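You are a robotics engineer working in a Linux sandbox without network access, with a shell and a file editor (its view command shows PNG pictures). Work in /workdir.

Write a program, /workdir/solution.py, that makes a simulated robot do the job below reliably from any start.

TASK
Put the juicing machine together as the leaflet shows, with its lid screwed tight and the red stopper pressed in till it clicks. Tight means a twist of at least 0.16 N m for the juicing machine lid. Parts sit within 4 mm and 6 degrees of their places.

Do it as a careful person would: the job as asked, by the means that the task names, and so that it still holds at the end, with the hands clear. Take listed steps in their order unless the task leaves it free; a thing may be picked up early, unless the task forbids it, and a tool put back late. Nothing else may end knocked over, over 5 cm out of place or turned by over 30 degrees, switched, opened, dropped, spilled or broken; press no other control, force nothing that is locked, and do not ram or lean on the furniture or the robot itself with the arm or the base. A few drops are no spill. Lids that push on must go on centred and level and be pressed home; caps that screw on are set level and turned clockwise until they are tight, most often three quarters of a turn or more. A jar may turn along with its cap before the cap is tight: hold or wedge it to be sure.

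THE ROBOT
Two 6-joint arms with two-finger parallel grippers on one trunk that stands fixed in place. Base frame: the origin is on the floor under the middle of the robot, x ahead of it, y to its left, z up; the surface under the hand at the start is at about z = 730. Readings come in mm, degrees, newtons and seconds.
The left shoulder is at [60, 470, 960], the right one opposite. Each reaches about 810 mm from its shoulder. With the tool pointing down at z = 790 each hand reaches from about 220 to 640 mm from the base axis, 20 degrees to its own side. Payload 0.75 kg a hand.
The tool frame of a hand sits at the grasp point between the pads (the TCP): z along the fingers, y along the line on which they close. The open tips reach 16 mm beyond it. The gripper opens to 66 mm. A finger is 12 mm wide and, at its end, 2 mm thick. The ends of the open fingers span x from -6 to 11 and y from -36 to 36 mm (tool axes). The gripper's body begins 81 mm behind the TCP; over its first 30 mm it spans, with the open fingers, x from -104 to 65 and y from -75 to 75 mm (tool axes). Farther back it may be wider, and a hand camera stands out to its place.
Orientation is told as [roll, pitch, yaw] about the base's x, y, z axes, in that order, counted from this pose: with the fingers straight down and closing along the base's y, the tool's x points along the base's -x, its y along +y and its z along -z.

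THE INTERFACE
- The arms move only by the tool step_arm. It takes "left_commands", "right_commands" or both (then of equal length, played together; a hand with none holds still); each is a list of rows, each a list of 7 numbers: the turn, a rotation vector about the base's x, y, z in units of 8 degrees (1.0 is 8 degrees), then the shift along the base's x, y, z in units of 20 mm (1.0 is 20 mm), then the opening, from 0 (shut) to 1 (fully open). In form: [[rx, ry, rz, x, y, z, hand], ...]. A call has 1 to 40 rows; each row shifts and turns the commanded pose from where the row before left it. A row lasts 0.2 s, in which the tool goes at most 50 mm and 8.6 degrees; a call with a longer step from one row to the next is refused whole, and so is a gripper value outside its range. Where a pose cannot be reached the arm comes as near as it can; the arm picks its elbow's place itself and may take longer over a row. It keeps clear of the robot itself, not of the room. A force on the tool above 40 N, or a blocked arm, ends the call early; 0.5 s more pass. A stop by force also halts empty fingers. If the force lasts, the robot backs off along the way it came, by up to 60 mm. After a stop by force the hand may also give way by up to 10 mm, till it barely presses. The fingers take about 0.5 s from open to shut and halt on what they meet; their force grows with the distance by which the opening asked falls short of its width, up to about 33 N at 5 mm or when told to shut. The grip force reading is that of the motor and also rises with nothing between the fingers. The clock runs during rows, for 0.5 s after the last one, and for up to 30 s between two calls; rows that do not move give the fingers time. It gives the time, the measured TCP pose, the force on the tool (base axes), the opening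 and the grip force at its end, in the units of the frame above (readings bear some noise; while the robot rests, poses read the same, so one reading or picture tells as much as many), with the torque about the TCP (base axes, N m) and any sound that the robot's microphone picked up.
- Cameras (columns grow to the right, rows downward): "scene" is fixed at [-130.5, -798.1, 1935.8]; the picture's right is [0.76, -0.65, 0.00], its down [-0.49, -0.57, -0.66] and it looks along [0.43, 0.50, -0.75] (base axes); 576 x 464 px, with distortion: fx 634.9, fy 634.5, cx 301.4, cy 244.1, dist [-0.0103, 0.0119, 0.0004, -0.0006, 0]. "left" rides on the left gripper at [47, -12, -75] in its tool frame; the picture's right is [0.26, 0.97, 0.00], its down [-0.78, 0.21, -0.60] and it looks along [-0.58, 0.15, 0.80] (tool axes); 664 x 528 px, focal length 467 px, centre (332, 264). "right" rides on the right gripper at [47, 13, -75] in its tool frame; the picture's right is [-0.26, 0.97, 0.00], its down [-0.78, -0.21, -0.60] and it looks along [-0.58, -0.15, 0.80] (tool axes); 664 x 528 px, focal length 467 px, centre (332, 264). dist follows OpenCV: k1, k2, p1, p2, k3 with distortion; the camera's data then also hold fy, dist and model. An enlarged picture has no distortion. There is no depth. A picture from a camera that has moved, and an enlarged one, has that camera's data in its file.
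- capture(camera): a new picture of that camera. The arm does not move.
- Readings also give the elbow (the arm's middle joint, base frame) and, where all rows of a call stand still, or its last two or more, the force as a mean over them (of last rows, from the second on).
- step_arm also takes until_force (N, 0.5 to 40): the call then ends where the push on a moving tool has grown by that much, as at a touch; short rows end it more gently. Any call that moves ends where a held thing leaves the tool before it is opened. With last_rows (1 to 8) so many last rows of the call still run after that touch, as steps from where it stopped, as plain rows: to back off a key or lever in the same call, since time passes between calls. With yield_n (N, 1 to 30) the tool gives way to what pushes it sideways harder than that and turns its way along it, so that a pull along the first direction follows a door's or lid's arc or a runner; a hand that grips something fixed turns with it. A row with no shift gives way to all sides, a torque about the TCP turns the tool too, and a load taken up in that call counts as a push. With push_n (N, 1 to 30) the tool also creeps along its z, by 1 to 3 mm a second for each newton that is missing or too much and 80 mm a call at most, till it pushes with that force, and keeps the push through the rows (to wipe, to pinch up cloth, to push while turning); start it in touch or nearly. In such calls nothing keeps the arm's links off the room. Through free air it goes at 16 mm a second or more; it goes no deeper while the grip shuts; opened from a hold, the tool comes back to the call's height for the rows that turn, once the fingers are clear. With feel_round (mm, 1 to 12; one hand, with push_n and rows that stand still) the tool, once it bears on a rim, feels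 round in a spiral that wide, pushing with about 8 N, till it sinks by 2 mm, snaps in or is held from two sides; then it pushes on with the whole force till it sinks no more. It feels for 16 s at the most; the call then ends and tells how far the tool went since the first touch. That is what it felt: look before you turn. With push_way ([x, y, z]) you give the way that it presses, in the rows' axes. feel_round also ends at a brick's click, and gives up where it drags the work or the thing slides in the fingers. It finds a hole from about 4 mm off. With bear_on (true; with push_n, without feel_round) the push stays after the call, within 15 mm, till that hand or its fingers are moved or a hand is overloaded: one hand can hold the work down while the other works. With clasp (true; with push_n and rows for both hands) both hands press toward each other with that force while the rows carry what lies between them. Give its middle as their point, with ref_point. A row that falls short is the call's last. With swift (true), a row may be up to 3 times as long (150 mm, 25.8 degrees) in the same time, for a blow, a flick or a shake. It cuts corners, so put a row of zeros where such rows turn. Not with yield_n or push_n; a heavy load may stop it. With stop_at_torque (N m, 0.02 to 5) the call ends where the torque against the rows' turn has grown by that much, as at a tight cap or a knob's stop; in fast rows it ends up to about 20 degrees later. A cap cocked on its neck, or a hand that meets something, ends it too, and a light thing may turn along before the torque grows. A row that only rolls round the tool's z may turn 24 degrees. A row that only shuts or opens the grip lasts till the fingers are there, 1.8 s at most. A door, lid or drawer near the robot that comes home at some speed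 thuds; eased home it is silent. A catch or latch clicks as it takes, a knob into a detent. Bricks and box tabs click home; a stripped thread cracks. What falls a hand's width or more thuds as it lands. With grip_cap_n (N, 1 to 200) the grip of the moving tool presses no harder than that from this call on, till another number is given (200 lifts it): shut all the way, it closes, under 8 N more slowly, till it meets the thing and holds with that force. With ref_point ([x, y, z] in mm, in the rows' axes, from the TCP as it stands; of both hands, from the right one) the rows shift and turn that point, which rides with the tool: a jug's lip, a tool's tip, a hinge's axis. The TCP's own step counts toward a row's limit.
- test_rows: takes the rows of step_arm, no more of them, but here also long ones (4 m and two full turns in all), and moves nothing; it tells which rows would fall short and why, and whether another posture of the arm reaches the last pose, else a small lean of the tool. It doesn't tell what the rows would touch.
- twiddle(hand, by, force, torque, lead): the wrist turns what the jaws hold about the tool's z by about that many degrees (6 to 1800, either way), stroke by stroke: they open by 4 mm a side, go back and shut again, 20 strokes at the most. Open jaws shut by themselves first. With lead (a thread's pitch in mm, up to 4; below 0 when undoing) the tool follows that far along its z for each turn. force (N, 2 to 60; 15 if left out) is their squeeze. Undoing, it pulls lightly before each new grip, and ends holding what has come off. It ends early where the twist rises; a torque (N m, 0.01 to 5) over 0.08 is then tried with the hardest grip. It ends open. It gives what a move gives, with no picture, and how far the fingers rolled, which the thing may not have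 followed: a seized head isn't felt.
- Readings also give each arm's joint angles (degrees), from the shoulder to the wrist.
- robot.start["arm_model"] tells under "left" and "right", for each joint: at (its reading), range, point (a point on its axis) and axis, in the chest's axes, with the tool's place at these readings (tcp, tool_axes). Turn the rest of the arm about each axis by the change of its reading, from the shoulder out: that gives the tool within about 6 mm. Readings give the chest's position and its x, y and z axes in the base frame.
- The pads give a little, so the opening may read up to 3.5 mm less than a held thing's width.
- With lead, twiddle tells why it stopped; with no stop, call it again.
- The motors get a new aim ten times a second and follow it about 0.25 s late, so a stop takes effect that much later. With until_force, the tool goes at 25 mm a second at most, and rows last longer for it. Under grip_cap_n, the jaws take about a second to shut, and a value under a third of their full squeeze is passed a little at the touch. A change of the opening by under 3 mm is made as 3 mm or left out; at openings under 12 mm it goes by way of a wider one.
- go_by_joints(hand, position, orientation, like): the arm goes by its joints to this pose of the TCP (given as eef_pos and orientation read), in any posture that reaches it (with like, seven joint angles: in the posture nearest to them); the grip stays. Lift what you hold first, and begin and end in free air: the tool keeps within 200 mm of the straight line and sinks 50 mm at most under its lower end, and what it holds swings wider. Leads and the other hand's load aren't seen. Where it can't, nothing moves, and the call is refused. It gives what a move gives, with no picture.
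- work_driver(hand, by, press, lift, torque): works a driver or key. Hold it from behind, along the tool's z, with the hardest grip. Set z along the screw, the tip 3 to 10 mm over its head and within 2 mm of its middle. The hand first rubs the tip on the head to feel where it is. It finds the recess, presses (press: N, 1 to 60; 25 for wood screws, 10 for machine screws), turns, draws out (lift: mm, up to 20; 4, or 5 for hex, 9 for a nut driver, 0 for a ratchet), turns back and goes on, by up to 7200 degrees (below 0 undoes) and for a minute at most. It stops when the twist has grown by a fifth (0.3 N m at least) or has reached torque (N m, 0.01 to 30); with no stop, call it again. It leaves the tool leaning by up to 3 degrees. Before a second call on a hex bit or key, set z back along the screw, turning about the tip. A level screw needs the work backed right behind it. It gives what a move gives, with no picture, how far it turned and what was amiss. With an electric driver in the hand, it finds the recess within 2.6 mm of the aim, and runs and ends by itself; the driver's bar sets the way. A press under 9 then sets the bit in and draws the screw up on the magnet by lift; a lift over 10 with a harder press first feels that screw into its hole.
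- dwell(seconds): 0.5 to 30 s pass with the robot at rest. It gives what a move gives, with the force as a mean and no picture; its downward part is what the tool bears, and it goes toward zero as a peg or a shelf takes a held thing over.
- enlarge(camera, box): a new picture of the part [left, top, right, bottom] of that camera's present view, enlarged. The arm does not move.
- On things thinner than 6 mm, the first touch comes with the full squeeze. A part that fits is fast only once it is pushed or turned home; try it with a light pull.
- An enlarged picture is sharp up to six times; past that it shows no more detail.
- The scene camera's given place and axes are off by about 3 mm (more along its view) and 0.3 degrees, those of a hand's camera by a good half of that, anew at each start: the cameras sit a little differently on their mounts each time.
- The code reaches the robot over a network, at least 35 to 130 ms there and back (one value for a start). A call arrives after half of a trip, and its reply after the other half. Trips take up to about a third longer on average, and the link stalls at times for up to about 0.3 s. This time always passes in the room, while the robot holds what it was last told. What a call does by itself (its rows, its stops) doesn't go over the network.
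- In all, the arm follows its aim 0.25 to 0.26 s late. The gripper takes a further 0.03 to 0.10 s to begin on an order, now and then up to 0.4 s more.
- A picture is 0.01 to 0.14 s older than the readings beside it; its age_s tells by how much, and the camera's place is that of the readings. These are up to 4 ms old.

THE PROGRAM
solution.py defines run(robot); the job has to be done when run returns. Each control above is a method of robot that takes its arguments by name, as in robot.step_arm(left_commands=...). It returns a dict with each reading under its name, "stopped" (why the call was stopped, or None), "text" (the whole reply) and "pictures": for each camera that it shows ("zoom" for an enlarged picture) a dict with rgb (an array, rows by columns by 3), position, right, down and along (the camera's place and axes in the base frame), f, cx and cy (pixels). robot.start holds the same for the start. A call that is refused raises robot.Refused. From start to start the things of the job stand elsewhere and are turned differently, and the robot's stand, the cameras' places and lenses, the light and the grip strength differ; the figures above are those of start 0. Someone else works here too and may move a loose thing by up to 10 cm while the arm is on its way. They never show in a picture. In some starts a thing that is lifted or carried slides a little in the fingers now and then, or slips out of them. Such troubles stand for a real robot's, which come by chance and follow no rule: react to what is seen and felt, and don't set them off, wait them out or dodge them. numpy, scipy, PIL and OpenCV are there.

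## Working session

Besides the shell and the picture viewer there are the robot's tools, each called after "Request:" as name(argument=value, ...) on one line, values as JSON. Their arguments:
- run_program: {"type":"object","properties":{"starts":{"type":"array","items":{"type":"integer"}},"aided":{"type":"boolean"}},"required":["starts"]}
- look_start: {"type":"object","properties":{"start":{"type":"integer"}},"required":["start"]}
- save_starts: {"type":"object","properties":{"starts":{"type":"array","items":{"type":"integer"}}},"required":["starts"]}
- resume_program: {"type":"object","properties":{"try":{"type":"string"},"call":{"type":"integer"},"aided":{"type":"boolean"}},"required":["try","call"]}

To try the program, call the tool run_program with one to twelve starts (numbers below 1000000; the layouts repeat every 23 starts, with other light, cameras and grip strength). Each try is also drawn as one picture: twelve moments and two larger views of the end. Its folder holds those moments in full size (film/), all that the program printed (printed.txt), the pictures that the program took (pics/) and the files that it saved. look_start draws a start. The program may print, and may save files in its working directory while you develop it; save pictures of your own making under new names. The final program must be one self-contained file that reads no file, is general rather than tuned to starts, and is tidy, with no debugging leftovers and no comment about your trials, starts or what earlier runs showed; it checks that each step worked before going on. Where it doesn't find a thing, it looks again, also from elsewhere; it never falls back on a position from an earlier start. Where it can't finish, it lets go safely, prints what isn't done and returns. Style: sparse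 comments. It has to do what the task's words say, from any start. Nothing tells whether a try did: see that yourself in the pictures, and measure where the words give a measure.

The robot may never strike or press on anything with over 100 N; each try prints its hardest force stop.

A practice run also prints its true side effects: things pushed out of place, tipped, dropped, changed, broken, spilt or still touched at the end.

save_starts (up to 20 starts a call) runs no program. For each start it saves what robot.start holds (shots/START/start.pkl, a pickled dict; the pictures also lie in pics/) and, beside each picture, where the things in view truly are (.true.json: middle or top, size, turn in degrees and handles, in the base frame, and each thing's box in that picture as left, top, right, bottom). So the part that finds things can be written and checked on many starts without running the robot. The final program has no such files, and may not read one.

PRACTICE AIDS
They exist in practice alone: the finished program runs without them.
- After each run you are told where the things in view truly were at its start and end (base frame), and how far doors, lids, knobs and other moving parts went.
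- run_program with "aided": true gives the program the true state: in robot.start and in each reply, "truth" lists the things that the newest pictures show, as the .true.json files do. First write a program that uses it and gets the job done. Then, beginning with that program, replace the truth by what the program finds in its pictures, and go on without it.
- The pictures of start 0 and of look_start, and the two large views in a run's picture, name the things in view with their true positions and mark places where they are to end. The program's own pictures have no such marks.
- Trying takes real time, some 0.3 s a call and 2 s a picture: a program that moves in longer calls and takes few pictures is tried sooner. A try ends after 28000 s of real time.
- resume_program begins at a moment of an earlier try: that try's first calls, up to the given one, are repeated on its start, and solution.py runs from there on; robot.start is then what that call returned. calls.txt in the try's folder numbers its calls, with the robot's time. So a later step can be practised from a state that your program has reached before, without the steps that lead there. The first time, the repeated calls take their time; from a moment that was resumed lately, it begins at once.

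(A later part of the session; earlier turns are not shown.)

```bash
cd /workdir/dev; cat p3_vision.py p4_world.py
```

```text
# ---------------------------------------------------------------- pictures

class Picture:
    """A picture with its edge maps. Its pose has x to the right, y down and z along the view."""
    BINS = 8

    def __init__(self, data):
        self.f, self.centre = float(data["f"]), np.array([data["cx"], data["cy"]]) - 0.5
        axes = np.stack([data["right"], data["down"], data["along"]], 1)
        self.pose = frame(data["position"], Rotation.from_matrix(axes).as_matrix())
        self.rgb = np.ascontiguousarray(data["rgb"][..., :3])
        if data.get("dist") is not None:
            lens = np.array([[self.f, 0, self.centre[0]], [0, data.get("fy", self.f), self.centre[1]], [0, 0, 1]])
            plain = np.array([[self.f, 0, self.centre[0]], [0, self.f, self.centre[1]], [0, 0, 1]])
            self.rgb = cv2.undistort(self.rgb, lens, np.array(data["dist"], float), None, plain)
        self.size = np.array(self.rgb.shape[1::-1])
        level = cv2.GaussianBlur(np.log(self.rgb.astype(np.float32) + 25), (0, 0), 1.0)
        gx, gy = (cv2.Sobel(level, -1, i, 1 - i, scale=1 / 8) for i in (1, 0))
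        self.tensor = np.dstack([(gx * gx).sum(2), (gx * gy).sum(2), (gy * gy).sum(2)])
        self.grain = max(float(np.sqrt(np.median(self.tensor[..., 0] + self.tensor[..., 2]))), 0.004)
        self.ridges, self.maps = None, {}

    def project(self, pose, points):
        local = (points - pose[:3, 3]) @ pose[:3, :3]
        depth = np.maximum(local[..., 2], 1e-3)
        return self.centre + self.f * local[..., :2] / depth[..., None], local[..., 2]

    def rays(self, pose, pixels):
        flat = (np.asarray(pixels, float) - self.centre) / self.f
        return np.concatenate([flat, np.ones(flat.shape[:-1] + (1,))], -1) @ pose[:3, :3].T

    def inside(self, pixels, border=4):
        return ((pixels > border) & (pixels < self.size - 1 - border)).all(-1)

    def quality(self, strength):
        over = np.maximum(strength - 1.2 * self.grain, 0)
        return over / (over + 2.0 * self.grain)

    def crossings(self, pixels, normals, reach):
        """Offsets and qualities of the edges that cross each normal."""
        offsets = np.arange(-reach - 1, reach + 1.1, 1.0)
        along = normals[:, ::-1] * (1, -1)
        tensor = 0
        for slide in (-1.5, 0, 1.5):
            at = ((pixels + slide * along)[:, None] + offsets[:, None] * normals[:, None]).astype(np.float32)
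            tensor = tensor + cv2.remap(self.tensor, at[..., 0], at[..., 1], cv2.INTER_LINEAR) / 3
        nx, ny = normals[:, :1], normals[:, 1:]
        across = tensor[..., 0] * nx * nx + 2 * tensor[..., 1] * nx * ny + tensor[..., 2] * ny * ny
        strength = np.sqrt(np.maximum(across - 4 * (tensor[..., 0] + tensor[..., 2] - across), 0))
        before, here, after = strength[:, :-2], strength[:, 1:-1], strength[:, 2:]
        peak = (here >= before) & (here > after)
        fine = (after - before) / np.maximum(4 * here - 2 * before - 2 * after, 1e-9)
        quality = self.quality(here) * peak
        best = np.argsort(-quality, axis=1)[:, :4]
        return np.take_along_axis(offsets[1:-1] + fine * peak, best, 1), np.take_along_axis(quality, best, 1)

    def edge_map(self, blur):
        """For each direction, how near each pixel is to an edge; texture counts for little."""
        if self.ridges is None:
            xx, xy, yy = np.moveaxis(self.tensor, 2, 0)
            angle = 0.5 * np.arctan2(2 * xy, xx - yy)
            strength = np.sqrt(np.hypot(xx - yy, 2 * xy))
            rows, columns = np.indices(strength.shape, np.float32)
            dx, dy = np.cos(angle), np.sin(angle)
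            thin = np.ones(strength.shape, bool)
            for way in (-1, 1):
                thin &= strength >= cv2.remap(strength, columns + way * dx, rows + way * dy, cv2.INTER_LINEAR)
            weight, place = self.quality(strength) * thin, angle / np.pi * self.BINS
            half = self.BINS / 2
            self.ridges = [weight * np.clip(1.6 - abs((place - k + half) % self.BINS - half) * 1.2, 0, 1)
                           for k in range(self.BINS)]
        if blur not in self.maps:
            maps = np.array([cv2.GaussianBlur(ridge, (0, 0), blur) for ridge in self.ridges]) * (blur * 2.5)
            maps = np.minimum(maps, 1.0)
            maps -= maps.mean(0)
            maps[:, [0, -1]] = maps[:, :, [0, -1]] = 0
            self.maps[blur] = maps
        return self.maps[blur]

    def match(self, pixels, normals, blur):
        """Edge evidence at the pixels (any leading axes) for edges with these normals."""
        maps = self.edge_map(blur)
        bins = np.round(np.arctan2(normals[..., 1], normals[..., 0]) / np.pi * self.BINS).astype(np.int32) % self.BINS
        x = np.clip(pixels[..., 0] + 0.5, 0, self.size[0] - 1).astype(np.int32)
        y = np.clip(pixels[..., 1] + 0.5, 0, self.size[1] - 1).astype(np.int32)
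        return maps.ravel()[(bins * self.size[1] + y) * self.size[0] + x]


class Edges:
    """The visible edge points of some bodies in one picture, and how they move with each body."""

    def __init__(self, picture, eye, bodies, screens, spacing=5.0, border=4):
        rows = []
        for owner, (shape, pose) in enumerate(bodies):
            middle = carry(pose, shape.middle)
            away = norm(middle - eye[:3, 3])
            pixel, depth = picture.project(eye, middle)
            if away > 2 * shape.size and (depth < 0 or not picture.inside(pixel, -2 * picture.f * shape.size / depth)):
                continue
            step = max(spacing * max(away, 100) / picture.f, 0.8)
            points, tangents, numbers = shape.edges(carry(inverse(pose), eye[:3, 3]), step)
            rows.append(np.c_[carry(pose, points), tangents @ pose[:3, :3].T, np.full(len(points), owner), numbers,
                              np.full(len(points), step), np.tile(pose[:3, 3], (len(points), 1))])
        rows = np.concatenate(rows) if rows else np.zeros((0, 12))
        pixels, depth = picture.project(eye, rows[:, :3])
        rows = rows[(depth > 30) & picture.inside(pixels, border)]
        for shape, pose in screens:
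            if len(rows):
                rows = rows[~shape.hides(pose, eye[:3, 3], rows[:, :3])]
        self.points, self.owner, self.number = rows[:, :3], rows[:, 6].astype(int), rows[:, 7].astype(int)
        self.pixels, self.depth = picture.project(eye, self.points)
        flat = (self.pixels - picture.centre) / picture.f
        slope = (eye[:3, :2].T - flat[:, :, None] * eye[:3, 2]) * (picture.f / self.depth)[:, None, None]
        tangents = np.einsum("nij,nj->ni", slope, rows[:, 3:6])
        length = np.linalg.norm(tangents, axis=1) + 1e-9
        self.normals = tangents[:, ::-1] * (1, -1) / length[:, None]
        self.scale = picture.f / self.depth
        self.length = rows[:, 8] * length / self.scale
        self.by_body = np.concatenate([slope, np.cross((self.points - rows[:, 9:])[:, None], slope)], 2)
        self.by_eye = -np.concatenate([slope, np.cross((self.points - eye[:3, 3])[:, None], slope)], 2)


def search(picture, edges, motion, rng, keep=6):
    """Likely values of unit-normal unknowns that shift the edge points by motion (points, 2, unknowns)."""
    chosen = rng.permutation(len(motion))[:450]
    pixels, normals = edges.pixels[chosen].astype(np.float32), edges.normals[chosen]
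    flat = motion[chosen].reshape(2 * len(chosen), -1)
    _, sizes, ways = np.linalg.svd(flat / np.sqrt(len(chosen)), full_matrices=False)
    ways, sizes = ways[sizes > 0.25], sizes[sizes > 0.25]
    if not len(sizes) or sizes[0] < 1.2:
        return [np.zeros(motion.shape[2])]
    shift = (flat @ ways.T).T.astype(np.float32)
    count = 4000 if sizes[0] > 12 else 700
    tries = rng.normal(size=(count, len(sizes))) * np.where(sizes > 0.2 * sizes[0], 1.2, 0.5)
    tries[0] = 0
    for blur in [6, 6, 3, 3, 1.5, 1.5, 1.5][0 if sizes[0] > 12 else 2 if sizes[0] > 4 else 4:]:
        at = pixels + (tries.astype(np.float32) @ shift).reshape(len(tries), -1, 2)
        score = picture.match(at, normals, blur).mean(1) - 0.002 * (tries ** 2).sum(1)
        best = []
        for i in np.argsort(-score)[:300]:
            if all(norm((tries[i] - other) * sizes) > 1.5 * blur for other in best):
                best.append(tries[i])
                if len(best) == 12:
                    break
        best = np.array(best)
        parents = best[(len(best) * rng.random(600) ** 2).astype(int)]
        tries = np.r_[best, parents + rng.normal(size=parents.shape) * np.minimum(0.45 * blur / sizes, 0.5)]
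    return [np.zeros(motion.shape[2])] + list(best[:keep] @ ways)


def settle(picture, edges, motion, start, prior, widths=(2.0, 1.4, 1.0, 0.8), reach=6):
    """Fits the edge points to the picture's edges, from this start, against a unit-normal prior at `prior`.

    Returns the unknowns, their information matrix, each point's support and the fit's merit.
    """
    rate = np.einsum("ni,nik->nk", edges.normals, motion)
    offsets, quality = picture.crossings(edges.pixels + motion @ start, edges.normals, reach)
    offsets = offsets + (rate @ start)[:, None]
    # The points of an edge share the model's error, so a whole edge counts as a few readings at most.
    edge = edges.owner * 100 + edges.number
    stretch = np.maximum(np.bincount(edge, edges.length)[edge] / 3, 15)
    noise = (0.3 ** 2 + (0.3 * edges.scale) ** 2) * np.maximum(stretch / np.maximum(edges.length, 0.05), 1)
    values = start
    for width in np.repeat(widths, 2):
        width = np.hypot(width, 0.22 * edges.scale)[:, None]
        weights = quality * np.exp(-0.5 * ((offsets - (rate @ values)[:, None]) / width) ** 2)
        share = weights / (weights.sum(1, keepdims=True) + 0.2)
        information = np.eye(len(start)) + rate.T @ (rate * (share.sum(1) / noise)[:, None])
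        values = np.linalg.solve(information, prior + rate.T @ ((share * offsets).sum(1) / noise))
    support = weights.max(1)
    merit = (support * np.minimum(edges.length * edges.scale, 8)).sum() / 12 - 0.5 * norm(values - prior) ** 2
    return values, information, support, merit
# ---------------------------------------------------------------- what is where

UPPER_ARM, FOREARM, WRIST = 305.9, 300.0, 200.0
JOINT_RANGE = np.array([(-170, 170), (-85, 78), (19, 160), (-168, 168), (20, 122), (-171, 171)])
FULL_GAP = 66.0
STRAY = spread(1.3, 0.25)


class Body:
    """A thing or camera with an estimated pose. Its six unknowns are a twist in its parent's axes."""

    def __init__(self, world, name, shape=None):
        self.name, self.shape = name, shape
        self.unknowns = world.allot(self, 6)
        self.parent = self.local = None

    @property
    def pose(self):
        return self.parent.pose @ self.local if self.parent else self.local

    @property
    def place(self):
        return self.pose[:3, 3]

    def slope(self):
        """How the pose in the room moves with the unknowns of the whole world."""
        if not self.parent:
            return self.unknowns
        above = self.parent.pose
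        return both(above[:3, :3]) @ self.unknowns + lever(self.place - above[:3, 3]) @ self.parent.slope()

    def absorb(self, change):
        if self.local is not None:
            self.local = twisted(self.local, self.unknowns @ change)


class Arm:
    """An arm whose joints are off their readings by fixed angles, and whose hand strays a little besides."""

    def __init__(self, world, name, side):
        self.name, self.side = name, side
        self.shoulder = np.array([60.0, 470.0 * side, 960.0])
        self.unknowns = world.allot(self, 12)
        self.offsets, self.stray = np.zeros(6), np.zeros(6)
        self.read = self.pose = self.load = None
        self.gap, self.opening = FULL_GAP, 1.0

    def joints(self, poses):
        wrist = poses[..., :3, 3] - WRIST * poses[..., :3, 2] - self.shoulder
        cos = ((wrist ** 2).sum(-1) - UPPER_ARM ** 2 - FOREARM ** 2) / (2 * UPPER_ARM * FOREARM)
        bend = np.arccos(np.clip(cos, -1, 1))
        lift = np.arctan2(np.hypot(wrist[..., 0], wrist[..., 1]), wrist[..., 2]) \
            - np.arctan2(FOREARM * np.sin(bend), UPPER_ARM + FOREARM * np.cos(bend))
        waist = np.arctan2(wrist[..., 1], wrist[..., 0])
        rest = about("y", -(lift + bend) / DEG) @ about("z", -waist / DEG) @ poses[..., :3, :3]
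        return np.stack([waist, lift, bend, np.arctan2(rest[..., 1, 2], rest[..., 0, 2]),
                         np.arccos(np.clip(rest[..., 2, 2], -1, 1)),
                         np.arctan2(rest[..., 2, 1], -rest[..., 2, 0])], -1) / DEG

    def chain(self, joints):
        """The frames after each of the six joints; the last one is the tool's."""
        frames, pose = [], frame(self.shoulder)
        for i, length in enumerate((0, 0, UPPER_ARM, 0, FOREARM, WRIST)):
            pose = pose @ frame((0, 0, length), about("zyyzyz"[i], joints[..., i]))
            frames.append(pose)
        return frames

    def refresh(self):
        self.frames = self.chain(self.joints(self.read) + self.offsets)
        self.pose = twisted(self.frames[5], self.stray)

    def reading_for(self, pose):
        return self.chain(self.joints(twisted(pose, -self.stray)) - self.offsets)[5]

    def slack(self, poses):
        """Degrees left to the nearest joint limit; below zero the pose is out of reach."""
        joints = self.joints(poses) - self.offsets
        return np.minimum(joints - JOINT_RANGE[:, 0], JOINT_RANGE[:, 1] - joints).min(-1)

    def slope(self):
        axes = np.array([pose[:3, i] for pose, i in zip(self.frames, (2, 1, 1, 2, 1, 2))])
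        arms = self.pose[:3, 3] - np.array([pose[:3, 3] for pose in self.frames])
        return np.c_[np.r_[np.cross(axes, arms).T, axes.T] * DEG, np.eye(6)] @ self.unknowns

    def absorb(self, change):
        change = self.unknowns @ change
        self.offsets, self.stray = self.offsets + change[:6], self.stray + change[6:]
        self.refresh()

    def solids(self):
        fingers = [(shape, self.pose @ frame((0, side * self.gap / 2, 0))) for side, shape in FINGERS.items()]
        return fingers + [(PALM, self.pose), (LINK, self.frames[3]), (LINK, self.frames[1])]


class World:
    """The Kalman filter over arms, cameras and things, and the looks that feed it."""
    UNKNOWNS = 2 * 12 + (3 + len(SHAPES) + 1) * 6

    def __init__(self, robot):
        self.robot, self.rng = robot, np.random.default_rng(0)
        self.members, self.used = [], 0
        self.covariance = np.zeros((self.UNKNOWNS, self.UNKNOWNS))
        self.arms = {name: Arm(self, name, side) for name, side in (("left", 1), ("right", -1))}
        self.things = {name: Body(self, name, shape) for name, shape in SHAPES.items() if name != "tray"}
        self.things.update({name: Body(self, name, SHAPES["tray"]) for name in ("left tray", "right tray")})
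        self.cameras = {name: Body(self, name) for name in ("scene", "left", "right")}
        self.lenses = {name: Picture(robot.start["pictures"][name]) for name in self.cameras}
        self.note(robot.start)
        self.put(self.cameras["scene"], self.lenses["scene"].pose, np.r_[3, 3, 6, np.full(3, 0.3 * DEG)])
        for name, arm in self.arms.items():
            self.add_noise(arm.unknowns.T, np.r_[1.2, 1.0, 1.2, 2.6, 2.0, 3.5, STRAY])
            mount = arm.pose @ inverse(arm.read) @ self.lenses[name].pose
            self.put(self.cameras[name], mount, np.r_[1.5, 1.5, 3, np.full(3, 0.17 * DEG)], arm)
        self.mounts = {name: camera.local for name, camera in self.cameras.items()}

    def allot(self, member, count):
        self.members.append(member)
        self.used += count
        return np.eye(self.UNKNOWNS)[self.used - count:self.used]

    def add_noise(self, ways, sigma):
        self.covariance += (ways * sigma) @ (ways * sigma).T

    def absorb(self, change):
        for member in self.members:
            member.absorb(change)

    def note(self, reply):
        for name, arm in self.arms.items():
            if name + "_eef_pos" in reply:
                axes = Rotation.from_euler("xyz", reply[name + "_orientation"], degrees=True).as_matrix()
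                arm.gap, arm.force = reply[name + "_finger_gap"], np.array(reply[name + "_force"])
                self.moved(arm, frame(reply[name + "_eef_pos"], axes @ DOWN_POSE))

    def moved(self, arm, read):
        if arm.read is not None:
            way = norm(twist_between(arm.read, read) / spread(200, 50))
            kept = np.exp(-way)
            fading = np.eye(self.UNKNOWNS) - (1 - kept) * arm.unknowns[6:].T @ arm.unknowns[6:]
            self.covariance = fading @ self.covariance @ fading.T
            self.add_noise(arm.unknowns.T, np.r_[np.full(6, 0.03 * np.sqrt(way)), STRAY * np.sqrt(1 - kept ** 2)])
            arm.stray = arm.stray * kept
        arm.read = read
        arm.refresh()

    def put(self, body, pose, sigma, parent=None):
        """Starts the estimate of a body afresh."""
        body.parent, body.local = parent, inverse(parent.pose) @ pose if parent else pose
        others = np.eye(self.UNKNOWNS) - body.unknowns.T @ body.unknowns
        self.covariance = others @ self.covariance @ others
        self.loosen(body, sigma)

    def loosen(self, body, sigma, pivot=None):
        """Adds doubt in the axes and about the origin of the pivot, a pose in the body's parent."""
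        pivot = body.local if pivot is None else pivot
        self.add_noise(body.unknowns.T @ lever(body.local[:3, 3] - pivot[:3, 3]) @ both(pivot[:3, :3]), sigma)

    def relative_slope(self, body, other):
        if not other:
            return body.slope()
        return both(other.pose[:3, :3]).T @ (body.slope() - lever(body.place - other.pose[:3, 3]) @ other.slope())

    def attach(self, body, parent):
        """From now on the body rides with the parent; None is the room."""
        pose, slope = body.pose, self.relative_slope(body, parent)
        change = np.eye(self.UNKNOWNS) + body.unknowns.T @ (slope - body.unknowns)
        self.covariance = change @ self.covariance @ change.T
        body.parent, body.local = parent, inverse(parent.pose) @ pose if parent else pose

    def doubt(self, body, other):
        slope = self.relative_slope(body, other)
        return np.sqrt(np.diag(slope @ self.covariance @ slope.T))

    def observe(self, slope, misfit, sigma):
        cross = self.covariance @ slope.T
        gain = cross @ np.linalg.inv(slope @ cross + np.diag(np.square(sigma)))
        self.covariance -= gain @ cross.T
        self.absorb(gain @ misfit)

    def known(self):
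        return [body for body in self.things.values() if body.local is not None]

    def screens(self):
        return [(body.shape, body.pose) for body in self.known()] + sum((a.solids() for a in self.arms.values()), [])

    def shoot(self, name, point=None, width=None):
        """A new picture; with a point, enlarged until it is that wide there."""
        lens, reply = self.lenses[name], None
        if point is not None:
            pixel, depth = lens.project(self.cameras[name].pose, point)
            half = lens.size / 2 * np.clip(width * lens.f / max(depth, 1) / lens.size[1], 1 / 6, 1)
            if half[0] < 0.4 * lens.size[0]:
                pixel = np.clip(pixel, half, lens.size - half)
                reply = self.robot.enlarge(camera=name, box=[int(v) for v in np.r_[pixel - half, pixel + half]])
        picture = Picture(reply["pictures"]["zoom"] if reply else self.robot.capture(camera=name)["pictures"][name])
        picture.camera = self.cameras[name]
        if name in self.arms:
            self.moved(self.arms[name], picture.pose @ inverse(self.mounts[name]))
        return picture

    def edges(self, picture, bodies):
        edges = Edges(picture, picture.camera.pose, [(body.shape, body.pose) for body in bodies], self.screens())
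        motion = edges.by_eye @ picture.camera.slope()
        for owner, body in enumerate(bodies):
            mine = edges.owner == owner
            motion[mine] += edges.by_body[mine] @ body.slope()
        return edges, motion

    def fit(self, picture, bodies):
        """Updates the filter from the edges of these bodies. Returns each one's share of edges found."""
        edges, motion = self.edges(picture, bodies)
        if len(motion) < 12:
            return {}
        scale = np.sqrt(np.abs(np.diag(self.covariance))) + 1e-5
        sizes, ways = np.linalg.eigh(self.covariance / np.outer(scale, scale))
        root = scale[:, None] * ways * np.sqrt(np.maximum(sizes, 0))
        flat = motion.reshape(-1, self.UNKNOWNS) @ root
        sizes, ways = np.linalg.eigh(flat.T @ flat)
        root = root @ ways[:, sizes > min(0.01, sizes.max() / 2)]
        motion, zero = motion @ root, np.zeros(root.shape[1])
        fits = sorted((settle(picture, edges, motion, start, zero)
                       for start in search(picture, edges, motion, self.rng)), key=lambda fit: -fit[3])
        values, information, support, merit = fits[0]
        rate = np.einsum("ni,nik->nk", edges.normals, motion)
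        rival = max([fit[3] for fit in fits if np.sqrt(np.mean((rate @ (fit[0] - values)) ** 2)) > 3], default=-9)
        if support.mean() < 0.2 or merit < 3 or merit - rival < 0.1 * merit + 1:
            return {}
        self.absorb(root @ values)
        while np.abs(motion @ values).max() > 12 and information is not None:
            edges, motion = self.edges(picture, bodies)
            motion, zero = motion @ root, zero - values
            values, information, support, merit = settle(picture, edges, motion, 0 * zero, zero, (3, 2, 1.4, 1, 0.8), 8)
            self.absorb(root @ values)
        self.covariance -= root @ (np.eye(len(values)) - np.linalg.inv(information)) @ root.T
        counts = np.bincount(edges.owner, minlength=len(bodies))
        return {body: support[edges.owner == i].mean() for i, body in enumerate(bodies) if counts[i] >= 12}

    def look(self, name, point=None, width=None, apart=()):
        """Takes a picture and fits it: first all things at rest, then one by one those that are apart."""
        picture = self.shoot(name, point, width)
        for body in self.known():
            self.loosen(body, spread(0.04, (0.02, 0.02, 0)))
        found = self.fit(picture, [body for body in self.known() if body not in apart])
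        for body in apart:
            found.update(self.fit(picture, [body]))
        return found
```

```bash
cd /workdir/dev; cat p5_motion.py p6_find.py; cat devlib.py harness.py f0.py f2.py
```

```text
# ---------------------------------------------------------------- moving

STAND = Shape([Hull(box((130, 170), (-600, 600), (700, 835)))])
LEAFLET = Shape([Hull(box((205, 210), (-260, 220), (0, 260)))])
SKIN_STEP = 5.0


class Failure(Exception):
    """A step did not work out."""


class Dropped(Failure):
    """The hand has lost what it held."""


def length_of(start, end):
    twist = twist_between(start, end)
    return max(norm(twist[:3]), norm(twist[3:]) / DEG * 5)


class Space:
    """The room as one arm has to mind it, with its jaws at some gap and with some load."""

    def __init__(self, world, arm, ignore=(), gap=None, load=None):
        self.arm = arm
        other = next(a for a in world.arms.values() if a is not arm)
        fine = [(body.shape, body.pose) for body in world.known() if body not in ignore and body.parent is not arm]
        coarse = other.solids() + [(STAND, frame())]
        tray = world.things["left tray"]
        if tray.local is not None:
            coarse.append((LEAFLET, tray.pose))
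        self.tree = cKDTree(np.concatenate([carry(pose, shape.skin(SKIN_STEP)) for shape, pose in fine]
                                           + [carry(pose, shape.skin(14.0)) for shape, pose in coarse]),
                            balanced_tree=False, compact_nodes=False)
        gap = arm.gap if gap is None else gap
        self.hand = np.concatenate([shape.skin(7.0) + (0, side * gap / 2, 0) for side, shape in FINGERS.items()]
                                   + [PALM.skin(11.0)])
        if load is not None:
            self.hand = np.r_[self.hand, carry(load.local, load.shape.skin(8.0))]

    def clearance(self, joints, enough=30.0):
        frames = self.arm.chain(np.atleast_2d(joints))
        points = np.concatenate([skin @ pose[:, :3, :3].transpose(0, 2, 1) + pose[:, None, :3, 3]
                                 for skin, pose in ((self.hand, frames[5]), (LINK.skin(25.0), frames[3]))], 1)
        distance = self.tree.query(points, distance_upper_bound=enough)[0]
        return np.minimum(np.minimum(distance, points[..., 2] - TABLE + 5).min(1), enough)

    def swept(self, start, end):
        count = int((np.abs(end - start) * (10, 10, 8, 3, 4, 2.2)).max() / 18) + 2
        return np.linspace(start, end, count)

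    def route(self, start, end, rng, margin=18.0):
        """Joint angles from start to end along which everything keeps clear."""
        arm = self.arm
        ends = self.clearance([start, end], margin)
        between = arm.chain(start + rng.choice([0, 0, 0.25, 0.5, 0.75, 1, 1], (90, 1)) * (end - start))[5]
        back = between[:, :3, 3] - arm.shoulder
        back = -back / np.linalg.norm(back, axis=1)[:, None] * (1, 1, 0) * rng.random((90, 1)) ** 2 * 220
        detours = arm.joints(shifted(between, back + UP * rng.random((90, 1)) ** 1.5 * 260))
        detours = np.clip(detours - arm.offsets, *JOINT_RANGE.T) + arm.offsets
        nodes = np.r_[[start, end], detours[self.clearance(detours, margin) >= margin]]
        cost = np.linalg.norm((nodes[:, None] - nodes) * (3, 3, 2, 1, 1, 0.7), axis=2) + 8
        passed = {}
        for _ in range(250):
            before = dijkstra(cost, indices=1, return_predecessors=True)[1]
            if before[0] < 0:
                break
            path = [0]
            while path[-1] != 1:
                path.append(before[path[-1]])
            for i, j in zip(path, path[1:]):
                if (i, j) not in passed:
                    sweep = self.swept(nodes[i], nodes[j])
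                    steps = np.arange(len(sweep))
                    needed = np.minimum(ends[0] - 1.5 + 2 * steps if i == 0 else margin,
                                        ends[1] - 1.5 + 2 * steps[::-1] if j == 1 else margin)
                    passed[i, j] = (self.clearance(sweep, margin) >= np.minimum(needed, margin)).all()
                if not passed[i, j]:
                    cost[i, j] = cost[j, i] = 0
                    break
            else:
                return np.concatenate([self.swept(nodes[i], nodes[j])[1:] for i, j in zip(path, path[1:])])
        raise Failure(f"no free way for the {arm.name} hand")


class Mover:
    """Moves the hands to true poses."""

    def __init__(self, world):
        self.world, self.robot = world, world.robot

    def play(self, arm, rows, **options):
        for first in range(0, len(rows), 40):
            reply = self.robot.step_arm(**{arm.name + "_commands": rows[first:first + 40]}, **options)
            self.world.note(reply)
            if reply["stopped"]:
                break
        return reply

    def follow(self, arm, poses, speed=130.0, rest=0, **options):
        """Leads the hand through the poses, gently at both ends; speed is in mm a second."""
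        path = [arm.read] + [arm.reading_for(pose) for pose in poses]
        marks = np.cumsum([0] + [length_of(a, b) + 1e-6 for a, b in zip(path, path[1:])])
        count = int(marks[-1] / (0.2 * speed)) + 1
        if count > 2:
            count += 2
        pace = np.minimum(np.minimum(np.arange(count), np.arange(count)[::-1]) + 1, 3)
        rows, last = [], arm.read
        for place in np.interp(np.cumsum(pace) / pace.sum() * marks[-1], marks, np.arange(len(path))):
            i = min(int(place), len(path) - 2)
            pose = twisted(path[i], twist_between(path[i], path[i + 1]) * (place - i))
            step, last = twist_between(last, pose), pose
            rows.append([*(step[3:] / DEG / 8).tolist(), *(step[:3] / 20).tolist(), arm.opening])
        return self.play(arm, rows + [[0] * 6 + [arm.opening]] * rest, **options)

    def straight(self, arm, pose, speed=80.0, **options):
        count = int(length_of(arm.pose, pose) / 25) + 1
        twist = twist_between(arm.pose, pose)
        return self.follow(arm, [twisted(arm.pose, twist * (i + 1) / count) for i in range(count)], speed, **options)

    def reach(self, arm, pose, within=1.0, speed=80.0, tries=4):
        """Goes straight to the pose, and corrects what the soft joints leave over."""
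        for _ in range(tries):
            miss = twist_between(arm.pose, pose)
            if norm(miss[:3]) < within and norm(miss[3:]) < 0.6 * within * DEG:
                break
            self.check(arm, self.straight(arm, pose, speed))

    def travel(self, arm, pose, ignore=()):
        space = Space(self.world, arm, ignore, load=arm.load)
        joints = space.route(arm.joints(arm.pose), arm.joints(pose), self.world.rng)
        self.check(arm, self.follow(arm, list(arm.chain(joints)[5]), 130.0 if arm.load else 170.0))

    def check(self, arm, reply):
        if reply["stopped"]:
            raise Failure(f"the {arm.name} arm was stopped: {reply['stopped']}")

    def jaws(self, arm, gap, **options):
        arm.opening = float(np.clip(gap / FULL_GAP, 0, 1))
        return self.play(arm, [[0] * 6 + [arm.opening]] * 2, **options)


def viewpoint(arm, target, heading, dip, distance):
    """The tool pose from which the hand's camera sees the target between the open fingers."""
    axes = about("z", heading) @ about("y", dip - 60) @ DOWN_POSE
    sight = axes @ unit((-0.5, 0.13 * arm.side, 0.866))
    return frame(target - distance * sight - axes @ (47, -12 * arm.side, -75), axes)
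# ---------------------------------------------------------------- finding things

# Colours as log green, log red over green and log green over blue.
PAINT = {"beaker": (5.1, -0.08, 0.0), "cup": (4.2, -0.05, -0.02), "sieve": (4.8, 0.6, 0.7), "bowl": (4.7, -0.13, -0.03),
         "seal": (4.8, 0.6, 0.7), "cage": (4.85, -0.37, 0.5), "strainer": (4.3, -0.04, -0.02), "auger": (4.3, 0.31, 0.26),
         "lid": (4.6, -0.1, -0.03), "hopper": (5.25, 0.0, 0.06), "pusher": (4.15, -0.03, -0.01),
         "stopper": (3.95, 1.1, 0.05), "left tray": (4.85, -0.28, 0.0), "right tray": (4.85, -0.28, 0.0)}
LYING = frame((-16, 0, 11), about("y", 90))
KEYED = ("base", "bowl", "left tray", "right tray")


class View:
    """A picture kept together with the pose that its camera had beside an anchor, a thing at rest."""

    def __init__(self, world, picture, anchor):
        self.picture, self.anchor = picture, anchor
        self.local = inverse(anchor.pose) @ picture.camera.pose
        level = np.log(cv2.blur(picture.rgb, (3, 3)).astype(np.float32) + 12)
        self.tint = np.dstack([level[..., 1], level[..., 0] - level[..., 1], level[..., 1] - level[..., 2]])
        cells = np.moveaxis(np.indices(picture.size // 8 + 1), 0, 2).reshape(-1, 2) * 8 + 4
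        far = self.eye[:3, 3] + 3000 * picture.rays(self.eye, cells)
        hidden = np.any([shape.hides(pose, self.eye[:3, 3], far)
                         for arm in world.arms.values() for shape, pose in arm.solids()], axis=0)
        self.free = ~hidden.reshape(picture.size // 8 + 1)

    @property
    def eye(self):
        return self.anchor.pose @ self.local

    def sample(self, poses, points):
        pixels, depth = self.picture.project(self.eye, points @ poses[:, :3, :3].transpose(0, 2, 1) + poses[:, None, :3, 3])
        whole = np.clip(pixels, 0, self.picture.size - 1).astype(np.int32)
        return pixels, whole, self.picture.inside(pixels) & (depth > 40) & self.free[whole[..., 0] // 8, whole[..., 1] // 8]

    def evidence(self, body, poses, coarse):
        """How well the body would explain the picture at each pose, and how much of it would show."""
        shape, rng = body.shape, np.random.default_rng(0)
        score, shown = np.zeros((2, len(poses)))
        middles, depth = self.picture.project(self.eye, poses[:, :3, :3] @ shape.middle + poses[:, :3, 3])
        chosen = (depth > 60) & self.picture.inside(middles, -40)
        if not chosen.any():
            return score, shown
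        poses = poses[chosen]
        eyes = np.einsum("nji,nj->ni", poses[:, :3, :3], self.eye[:3, 3] - poses[:, :3, 3])
        if body.name not in KEYED:
            poses = poses @ spun(np.arctan2(eyes[:, 1], eyes[:, 0]) / DEG)
            eyes = np.c_[np.hypot(eyes[:, 0], eyes[:, 1]), 0 * eyes[:, 0], eyes[:, 2]]
        eye = np.median(eyes, axis=0)
        points, tangents, _ = shape.edges(eye, shape.size / 20)
        seen = rng.permutation(np.flatnonzero(~shape.hides(frame(), eye, points)))[:50 if coarse else 250]
        pixels, _, free = self.sample(poses, points[seen])
        along = self.sample(poses, points[seen] + tangents[seen])[0] - pixels
        blur = (3 if self.picture.f / np.median(depth[chosen]) < 1.3 else 6) if coarse else 1.5
        edge = self.picture.match(pixels, along[..., ::-1] * (1, -1), blur) * (blur / 1.5) ** 0.5
        score[chosen], shown[chosen] = (edge * free).mean(1), free.mean(1)
        if body.name in PAINT:
            points = rng.permutation(shape.skin(SKIN_STEP))[:120]
            _, whole, free = self.sample(poses, points[~shape.hides(frame(), eye, points)][:16 if coarse else 60])
            tolerance = np.r_[0.45, 0.09 + 0.2 * np.abs(PAINT[body.name][1:])]
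            off = ((self.tint[whole[..., 1], whole[..., 0]] - PAINT[body.name]) / tolerance) ** 2
            score[chosen] += (0.6 if shape.size < 30 else 0.3) * ((np.exp(-0.5 * off.sum(2)) - 0.3) * free).mean(1)
        return score, shown


def floor_under(world, points):
    height = np.full(len(points), TABLE)
    for tray in (world.things["left tray"], world.things["right tray"]):
        if tray.local is not None:
            height[(np.abs(carry(inverse(tray.pose), points)[:, :2]) < (172, 157)).all(1)] = TRAY
    return height


def grid(xs, ys, step, turns=(0,)):
    return np.stack(np.meshgrid(np.arange(*xs, step), np.arange(*ys, step), turns), 3).reshape(-1, 3)


def likeliest(world, body, views, xs, ys):
    """The resting pose within these bounds that best explains the views, its score and the next best one's."""
    large = body.name == "base" or "tray" in body.name
    rounds = {"stopper": [(6, 3, range(0, 360, 15)), (3, 1, (-8, -4, 0, 4, 8))],
              "bowl": [(6, 1.5, [0]), (0, 1, range(0, 360, 2)), (2, 1, (-2, -1, 0, 1, 2))]
              }.get(body.name, [(6, 2, range(-4, 5)), (2, 1, (-0.5, 0, 0.5))] if large else [(6, 1.5, [0])])

    def rate(spots, coarse):
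        points = spots * (1, 1, 0)
        points[:, 2] = TABLE if large else floor_under(world, points)
        poses = frame(points, about("z", spots[:, 2])) @ (LYING if body.name == "stopper" else frame())
        score, shown = np.sum([view.evidence(body, poses, coarse) for view in views], axis=0)
        return score / (shown + 0.6), poses

    spots = grid(xs, ys, 6.0, (-6, -3, 0, 3, 6)) if large else grid(xs, ys, 5.0)
    for other in world.known():
        if other is not body and "tray" not in other.name and not other.parent and not large:
            local = carry(inverse(other.pose), spots * (1, 1, 0) + (0, 0, TRAY))
            taken = np.linalg.norm(local - other.shape.middle * UP * (other.name == "stopper"), axis=1) \
                < min(other.shape.radius, 60)
            if other.name == "base":
                taken |= (np.abs(local[:, :2] + (90, 0)) < (60, 115)).all(1)
            spots = spots[~taken]
    rough, results = rate(spots, True)[0], []
    for _ in range(3):
        spot = spots[rough.argmax()]
        rough[np.linalg.norm((spots - spot)[:, :2], axis=1) < 20] = -1
        for reach, step, turns in rounds:
            near = spot + grid((-reach, reach + 0.1), (-reach, reach + 0.1), step, turns)
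            scores, poses = rate(near, False)
            spot = near[scores.argmax()]
        results.append((scores.max(), poses[scores.argmax()]))
    score, pose = max(results, key=lambda result: result[0])
    return pose, score, max([s for s, p in results if norm(p[:3, 3] - pose[:3, 3]) > 25], default=0)
"""loads the parts of the solution into one namespace for offline work"""
import glob,os,pickle,sys,time
HERE=os.path.dirname(os.path.abspath(__file__))
for _f in sorted(glob.glob(HERE+'/p[0-9]_*.py')): exec(compile(open(_f).read(),_f,'exec'),globals())
cv2.setNumThreads(1)
np.set_printoptions(precision=2,suppress=True,linewidth=170)
NAMES={'juicing machine base':'base','pulp cup':'cup','juice beaker':'beaker','froth sieve':'sieve','juicing bowl':'bowl','shaft seal':'seal','wiper cage':'cage','strainer basket':'strainer','juicing auger':'auger','feed hopper':'hopper','food pusher':'pusher','juicing machine lid':'lid','spout stopper':'stopper','juicing machine fittings tray':'trayR','juicing machine parts tray':'trayL'}
OFFS={'base':(37.5,0,0),'bowl':(18.7,0,0)}
def true_pose(t):
    n=NAMES[t['name']]; R=about('z',t['yaw']+90)
    z=t['foot_top_z'][0]
    if z==735: z=TRAY
    return frame(np.array([*t['centre'][:2],z])+R@OFFS.get(n,(0,0,0)),R)
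def shape_of(n): return SHAPES['tray' if n.startswith('tray') else n]
def read_pose(r,h): return frame(r[h+'_eef_pos'],Rotation.from_euler('xyz',r[h+'_orientation'],degrees=True).as_matrix()@DOWN_POSE)
def load(d,c):
    c=dict(c); c['rgb']=cv2.imread(d+'/'+c['file'])[...,::-1]; return Picture(c)
def draw(pic,E,sup=None,s=1,gamma=.7):
    im=(255*(pic.rgb[...,::-1]/255.)**gamma).astype(np.uint8); im=cv2.resize(im,None,fx=s,fy=s,interpolation=cv2.INTER_CUBIC)
    for i,u in enumerate(E.pixels):
        q=1 if sup is None else min(1,sup[i]*2)
        cv2.circle(im,tuple(np.round(((u+.5)*s-.5)*16).astype(int)),12,(0,int(255*q),255 if q<.6 else 0),-1,cv2.LINE_AA,4)
    return im
def tile(ims,cols,f='/tmp/a.png',s=1):
    h=max(i.shape[0] for i in ims); w=max(i.shape[1] for i in ims); rows=(len(ims)+cols-1)//cols
    W=np.zeros((h*rows,w*cols,3),np.uint8)
    for j,i in enumerate(ims): W[j//cols*h:j//cols*h+i.shape[0],j%cols*w:j%cols*w+i.shape[1]]=i
    cv2.imwrite(f,cv2.resize(W,None,fx=s,fy=s,interpolation=cv2.INTER_AREA))
"""dev only: wraps the robot, logs calls, truth and pictures"""
import sys; sys.path.insert(0,'/workdir/dev')
import devlib
from devlib import *
class Spy:
    def __init__(s,robot):
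        s.robot=robot; s.start=robot.start; s.Refused=robot.Refused; s.calls=[]; s.truth={}; s.t=0; s.take(robot.start); s.last={}
    def take(s,r):
        s.fresh={NAMES[t['name']]:t for t in r.get('truth',[]) if t['name'] in NAMES}; s.truth.update(s.fresh); s.t=r.get('time',s.t)
    def __getattr__(s,k):
        def f(**a):
            r=getattr(s.robot,k)(**a); s.take(r)
            if 'left_eef_pos' in r: s.last={q:v for q,v in r.items() if q not in('pictures','truth')}
            s.calls.append((k,a,{q:v for q,v in r.items() if q not in('pictures','truth')}))
            s.pics=r.get('pictures')
            return r
        return f
from devlib import *
class Replay:
    def __init__(s,d):
        s.d=d; s.start=pickle.load(open('../shots/%d/start.pkl'%(int(d.split('start')[1])%23),'rb')); s.log=pickle.load(open(d+'/log.pkl','rb'))
        s.truth={NAMES.get(k,k):t for k,t in s.log[-1]['truth'].items()}
    def use(s,w,c):
        w.note(c['r']); p=dict(c); p['rgb']=cv2.imread(s.d+'/'+c['file'])[...,::-1]; s.next=p
    def capture(s,camera): return {'pictures':{camera:s.next}}
def wname(n): return {'trayL':'left tray','trayR':'right tray'}.get(n,n)
if __name__=='__main__':
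  S={}
  for d in sorted(glob.glob('../runs/011_*')):
    r=Replay(d); w=World(r); t0=time.time()
    for n,t in r.truth.items():
        if n!='stopper': w.put(w.things[wname(n)],true_pose(t),spread(.5,(.1,.1,.5 if n in('base','bowl','trayL','trayR') else 0)))
    out=[]
    for c in r.log:
        r.use(w,c); pic=w.shoot(c['cam']); f=w.fit(pic,w.known()); out.append('%.2f'%np.mean(list(f.values()) or [0]))
        eye=pic.camera.pose; L=np.log(pic.rgb+12.); scr=w.screens()
        for b in f:
            P=carry(b.pose,b.shape.skin(7.)); P=P[P[:,2]>b.place[2]+2]; u,z=pic.project(eye,P); k=pic.inside(u); P,u=P[k],u[k]
            for sh,po in scr:
                if len(P): k=~sh.hides(po,eye[:3,3],P); P,u=P[k],u[k]
            if len(P)>10:
                v=L[u[:,1].astype(int),u[:,0].astype(int)]; S.setdefault(b.name,[]).append(np.median(np.c_[v[:,1],v[:,0]-v[:,1],v[:,1]-v[:,2]],0))
        if 'stopper' in r.truth and c['cam']!='left':
            u,z=pic.project(eye,np.array(r.truth['stopper']['centre']))
            if pic.inside(u) and not any(sh.hides(po,eye[:3,3],np.array([r.truth['stopper']['centre']]),12)[0] for sh,po in scr):
                v=L[int(u[1]),int(u[0])]; S.setdefault('stopper',[]).append([v[1],v[0]-v[1],v[1]-v[2]])
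        u,z=pic.project(eye,np.array([[430,y,730.] for y in(-140,140)]+[[250,0,730.]])); 
        for q in u[pic.inside(u)]: v=L[int(q[1]),int(q[0])]; S.setdefault('wood',[]).append([v[1],v[0]-v[1],v[1]-v[2]])
    print(d[-7:],*out,'%.0fs'%(time.time()-t0),w.arms['left'].offsets,w.arms['right'].offsets)
  for n,v in S.items(): v=np.array(v); print(n,len(v),np.median(v,0),np.percentile(v,5,axis=0),np.percentile(v,95,axis=0))
from f0 import *
for d in sorted(glob.glob('../runs/011_*'))[int(sys.argv[1])::int(sys.argv[2])]:
    r=Replay(d); w=World(r); t0=time.time(); L={}
    for c in r.log: L.setdefault(c['tag'],[]).append(c)
    def shot(c): r.use(w,c); return w.shoot(c['cam'])
    V=[View(w,shot(c),w.cameras['scene']) for c in L['tile']]; out=[]
    def rep(n,pose,s,s2):
        k={'left tray':'trayL','right tray':'trayR'}.get(n,n); e=''
        if k in r.truth:
            t=r.truth[k]
            if n=='stopper': e='%.0f/%.0f'%(norm(carry(pose,(0,0,16))-t['centre']),wrapped(bearing(pose[:,2])-t['yaw']+180))
            else: e='%.0f'%norm((pose-true_pose(t))[:3,3])+('/%.0f'%wrapped(bearing(pose[:,0])-t['yaw']-90) if n in KEYED else '')
        out.append('%s %d:%d e%s'%(n[:6],100*s,100*s2,e))
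    for n,xs,ys in (('base',(450,660),(-110,140)),('left tray',(450,600),(220,490)),('right tray',(450,600),(-440,-180))):
        b=w.things[n]; pose,s,s2=likeliest(w,b,V,xs,ys); rep(n,pose,s,s2); w.put(b,pose,np.r_[15,15,.3,.002,.002,2*DEG])
        for v in V: w.fit(v.picture,[b])
    t1=time.time()
    for h,names,ys in (('l',('lid','bowl','hopper','auger','pusher'),(60,620)),('r',('sieve','cage','strainer','cup','beaker','seal','stopper'),(-600,-30))):
        W=V[:2] if h=='l' else V[1:]
        for tag in 'PCAB':
            p=shot(L[h+tag][0]); f=w.fit(p,w.known())
            if not f: out.append('NOFIT '+h+tag)
            elif tag!='P': W.append(View(w,p,w.things['left tray' if h=='l' else 'right tray']))
        for n in names:
            b=w.things[n]; pose,s,s2=likeliest(w,b,W,(200,730),ys); rep(n,pose,s,s2); w.put(b,pose,np.r_[2,2,.5,.002,.002,0])
    print(d[-7:],' | '.join(out),'%.0fs %.0fs'%(t1-t0,time.time()-t1),flush=True)
```

View /workdir/start0/pics/000_scene.png

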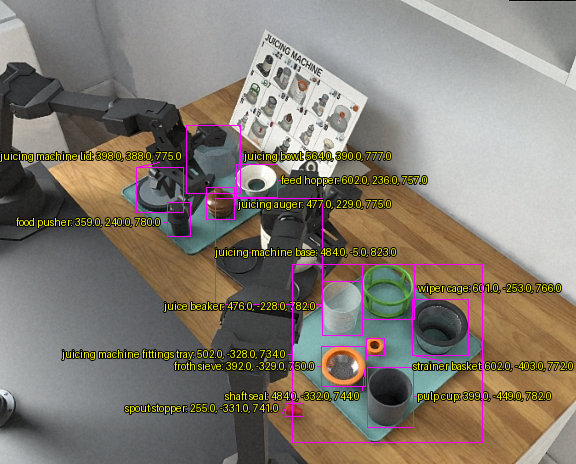

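```bash
cd /workdir; cat solution.py; ls runs; ls runs/011_start0 | head -50; cat dev/resid.sh; cat dev/c4.py | head -60
```

```text
import sys; sys.path.insert(0,'/workdir/dev')
from harness import *
def run(robot):
    spy=Spy(robot); w=World(spy); m=Mover(w); log=[]
    def keep(cam,tag,**k):
        w.shoot(cam,**k); d=dict(list(spy.pics.values())[0]); f='k%03d_%s.png'%(len(log),tag); cv2.imwrite(f,d.pop('rgb')[...,::-1])
        d.update(file=f,cam=cam,tag=tag,r=dict(spy.last),truth=dict(spy.truth)); log.append(d)
    for a in w.arms.values(): m.travel(a,viewpoint(a,np.array([300,300*a.side,730]),-25*a.side,82,400))
    for a in w.arms.values():
        s=a.side
        for tag,t,h,dip,d in (('B',(300,300*s),-25*s,82,400),('A',(520,330*s),0,72,420),('C',(520,230*s),-45*s,65,420),('D',(500,440*s),5*s,75,400),('P',(520,0),-45*s,42,520)):
            m.travel(a,viewpoint(a,np.array([*t,745.]),h,dip,d))
            p=[a.read[:3,3]]
            if tag in 'AP':
                for i in range(3): w.note(spy.dwell(seconds=.5)); p.append(a.read[:3,3])
                print(a.name,tag,p[0],np.diff(p,axis=0).ravel(),spy.last[a.name+'_joint angles'],a.joints(a.read))
            keep(a.name,a.name[0]+tag)
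    keep('scene','scene')
    for y in (330,0,-330): keep('scene','tile',point=np.array([470,y,760.]),width=480)
    pickle.dump(log,open('log.pkl','wb'))
003_start1
004_start0
005_start11
006_start11
007_start11
007_start15
007_start18
007_start6
008_start17
009_start11
009_start15
009_start18
009_start7
010_start20
011_start0
011_start1
011_start10
011_start11
011_start2
011_start3
011_start4
011_start5
011_start6
011_start7
011_start8
011_start9
calls.txt
film
film.png
k000_lB.png
k001_lA.png
k002_lC.png
k003_lD.png
k004_lP.png
k005_rB.png
k006_rA.png
k007_rC.png
k008_rD.png
k009_rP.png
k010_scene.png
k011_tile.png
k012_tile.png
k013_tile.png
log.pkl
pics
printed.txt
solution.py
python3 c9.py 0 & python3 c9.py 1; wait
python3 -c "
import pickle,numpy as np
A,B=[pickle.load(open('/tmp/res%d.pkl'%i,'rb')) for i in (0,1)]
pickle.dump({n:np.concatenate(A.get(n,[])+B.get(n,[])) for n in {*A,*B}},open('/tmp/res.pkl','wb'))"
from devlib import *
D=pickle.load(open('/tmp/res.pkl','rb'))
def score(A,pred,w=.9):
    return (A[:,11:15]*np.exp(-.5*((A[:,7:11]-pred[...,None])/w)**2)).max(-1).mean(-1)
def grid2(A,J1,J2,R=1.75,st=.25):
    if len(A)>2500: k=np.random.default_rng(0).permutation(len(A))[:2500]; A,J1,J2=A[k],J1[k],J2[k]
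    g=np.arange(-R,R+.01,st); S=np.array([score(A,a*J1+g[:,None]*J2) for a in g])
    i,j=np.unravel_index(S.argmax(),S.shape); return g[i],g[j],S.max(),S[len(g)//2,len(g)//2]
for n in (sys.argv[1:] or D):
    A=D[n]; S=SHAPES[n]
    print(n,'shift xy %.2f %.2f (%.2f from %.2f)'%grid2(A,A[:,4],A[:,5]))
    for k in np.unique(A[:,0]).astype(int):
        B=A[A[:,0]==k]
        if len(B)<60: continue
        nr,nl=len(S.rings),len(S.lines)
        if k<nr or k>=nr+nl:
            e=S.rings[k] if k<nr else S.cones[(k-nr-nl)//2]
            c=e[2:4] if k<nr else e[4:6]
            rad=B[:,1:3]-c; rad/=np.linalg.norm(rad,axis=1)[:,None]
            a,b,s,s0=grid2(B,(B[:,4:6]*rad).sum(1),B[:,6]*(k<nr))
            if k<nr: print('   ring',np.round(e[:2],1),'-> %.2f %.2f  (%.2f from %.2f)'%(e[0]+a,e[1]+b,s,s0),len(B), 'xy %.2f %.2f'%grid2(B,B[:,4],B[:,5])[:2] if c[0] else '')
            elif (k-nr-nl)%2==0: print('   cone',e[:4],'dr %.2f (%.2f from %.2f)'%(a,s,s0))
        else:
            l=S.lines[k-nr]; t=unit(l[1]-l[0])
            if norm(l[1]-l[0])<15: continue
            u=unit(np.cross(t,UP)) if abs(t[2])<.5 else np.array([1.,0,0]); v=np.cross(u,t)
            a,b,s,s0=grid2(B,B[:,4:7]@u,B[:,4:7]@v)
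            print('   line',l.round(0).ravel(),'by',a*u+b*v,'(%.2f from %.2f)'%(s,s0))
```

```bash
cd /workdir/dev; ls -la /tmp/res.pkl; (python3 c4.py beaker cup sieve seal cage > /tmp/o1.txt &  python3 c4.py strainer auger lid hopper pusher > /tmp/o2.txt; wait); cat /tmp/o1.txt /tmp/o2.txt
```

```text
-rw-r--r-- 1 agent agent 44941530 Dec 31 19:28 /tmp/res.pkl
beaker shift xy -0.25 0.00 (0.34 from 0.33)
   ring [43 95] -> 42.75 95.00  (0.60 from 0.60) 7599 
   ring [40 95] -> 41.75 96.25  (0.37 from 0.35) 7089 
   ring [41.8 72.7] -> 41.80 71.95  (0.26 from 0.18) 7370 
   ring [40.5 52.5] -> 40.50 51.75  (0.24 from 0.18) 6975 
   ring [39 30] -> 39.00 29.75  (0.23 from 0.23) 6474 
   ring [36.4  0. ] -> 36.90 1.25  (0.25 from 0.24) 5752 
   ring [33.9  4.5] -> 33.90 4.50  (0.32 from 0.32) 5386 
   cone (36.5, 0, 43, 95) dr 0.00 (0.55 from 0.55)
cup shift xy 0.00 0.00 (0.63 from 0.63)
   ring [42.9 95. ] -> 42.90 94.75  (0.55 from 0.53) 4080 
   ring [40 95] -> 40.00 95.00  (0.72 from 0.72) 3813 
   ring [36.5  0.5] -> 36.50 0.50  (0.67 from 0.67) 1412 
sieve shift xy 0.00 0.00 (0.73 from 0.73)
   ring [46 31] -> 46.00 31.00  (0.75 from 0.75) 5908 
   ring [35.5 31.1] -> 35.50 31.10  (0.76 from 0.76) 4592 
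   ring [45.8 26.6] -> 45.55 26.10  (0.77 from 0.76) 1745 
   ring [34 18] -> 34.00 18.25  (0.66 from 0.66) 2960 
   ring [38 17] -> 37.75 16.75  (0.83 from 0.82) 253 
   ring [25  0] -> 26.75 1.00  (0.22 from 0.19) 154 
seal shift xy 0.00 0.00 (0.71 from 0.71)
   ring [19 19] -> 19.00 19.00  (0.70 from 0.70) 2593 
   ring [10.5 19.1] -> 10.50 19.10  (0.80 from 0.80) 1462 
   ring [18.6  5. ] -> 18.60 5.25  (0.65 from 0.65) 1187 
   ring [10.7  1.7] -> 10.70 1.70  (0.56 from 0.56) 359 
   cone (18.8, 5, 19, 19) dr 0.00 (0.72 from 0.72)
cage shift xy 0.00 0.00 (0.56 from 0.56)
   ring [57.8 62. ] -> 57.80 62.00  (0.65 from 0.65) 7188 
   ring [53.  60.8] -> 53.00 60.80  (0.55 from 0.55) 6576 
   ring [53.2 52.5] -> 53.20 52.50  (0.67 from 0.67) 2988 
   ring [57.5 52.3] -> 57.50 52.30  (0.50 from 0.50) 3361 
   ring [55.8  8. ] -> 55.80 8.00  (0.51 from 0.51) 5668 
   ring [47  8] -> 47.00 8.00  (0.58 from 0.58) 4617 
   ring [55.5  1.6] -> 55.25 1.35  (0.51 from 0.50) 2801 
   ring [47.2  0.3] -> 47.20 0.30  (0.63 from 0.63) 1695 
strainer shift xy 0.00 0.00 (0.66 from 0.66)
   ring [59.3 74. ] -> 59.30 74.00  (0.72 from 0.72) 5930 
   ring [48.8 74. ] -> 48.80 74.25  (0.54 from 0.53) 4853 
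   ring [58.8 67.5] -> 58.55 67.25  (0.80 from 0.79) 2696 
   ring [47.5 65.5] -> 47.50 65.50  (0.70 from 0.70) 2501 
   ring [38.7  7.5] -> 38.45 7.25  (0.60 from 0.59) 1959 
   ring [39.2  1.4] -> 39.45 1.90  (0.70 from 0.70) 2081 
   cone (39.4, 8, 50.4, 67) dr 0.00 (0.49 from 0.49)
auger shift xy 0.00 0.00 (0.44 from 0.44)
   ring [10.7 78. ] -> 10.70 78.25  (0.46 from 0.46) 2039 
   ring [10.9 57.4] -> 11.15 57.90  (0.44 from 0.44) 1104 
   ring [34.  49.6] -> 34.00 49.85  (0.46 from 0.46) 5869 
   ring [26.4  0. ] -> 27.15 0.50  (0.56 from 0.50) 1469 
   cone (10.7, 58, 10.7, 78) dr 0.25 (0.40 from 0.37)
lid shift xy 0.00 0.00 (0.52 from 0.52)
   ring [70.2 15. ] -> 70.20 15.25  (0.59 from 0.58) 9322 
   ring [60.  14.8] -> 60.00 14.80  (0.70 from 0.70) 8213 
   ring [69.8 -0.5] -> 69.55 -1.00  (0.70 from 0.69) 1557 
   ring [26.8 79.8] -> 26.80 79.55  (0.39 from 0.38) 3544 
   ring [24 80] -> 24.00 79.75  (0.38 from 0.38) 3175 
   ring [27.  15.5] -> 27.00 15.50  (0.26 from 0.26) 3831 
   cone (27, 15, 27, 80) dr 0.00 (0.40 from 0.40)
hopper shift xy 0.00 0.00 (0.78 from 0.78)
   ring [54.6 43.3] -> 54.60 43.30  (0.82 from 0.82) 7007 
   ring [22.8 17.5] -> 22.80 17.50  (0.80 from 0.80) 2678 
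   ring [31.4  0.2] -> 31.40 0.20  (0.59 from 0.59) 1219 
   ring [27.8  1. ] -> 27.80 1.25  (0.66 from 0.63) 875 
pusher shift xy 0.00 0.00 (0.51 from 0.51)
   ring [28.  55.8] -> 27.75 56.30  (0.68 from 0.65) 3404 
   ring [27.6 52. ] -> 27.35 51.25  (0.51 from 0.50) 1336 
   ring [16.8 84.3] -> 16.80 84.30  (0.45 from 0.45) 2286 
   ring [13.  89.7] -> 13.00 89.70  (0.41 from 0.41) 2030 
   ring [14.  56.8] -> 14.00 56.80  (0.58 from 0.58) 794 
   ring [21.8  1.8] -> 22.05 2.05  (0.47 from 0.46) 1092 
   cone (21.3, 2, 21.3, 52) dr 0.25 (0.41 from 0.39)
   cone (14, 57, 16.9, 84) dr 0.25 (0.50 from 0.49)
```

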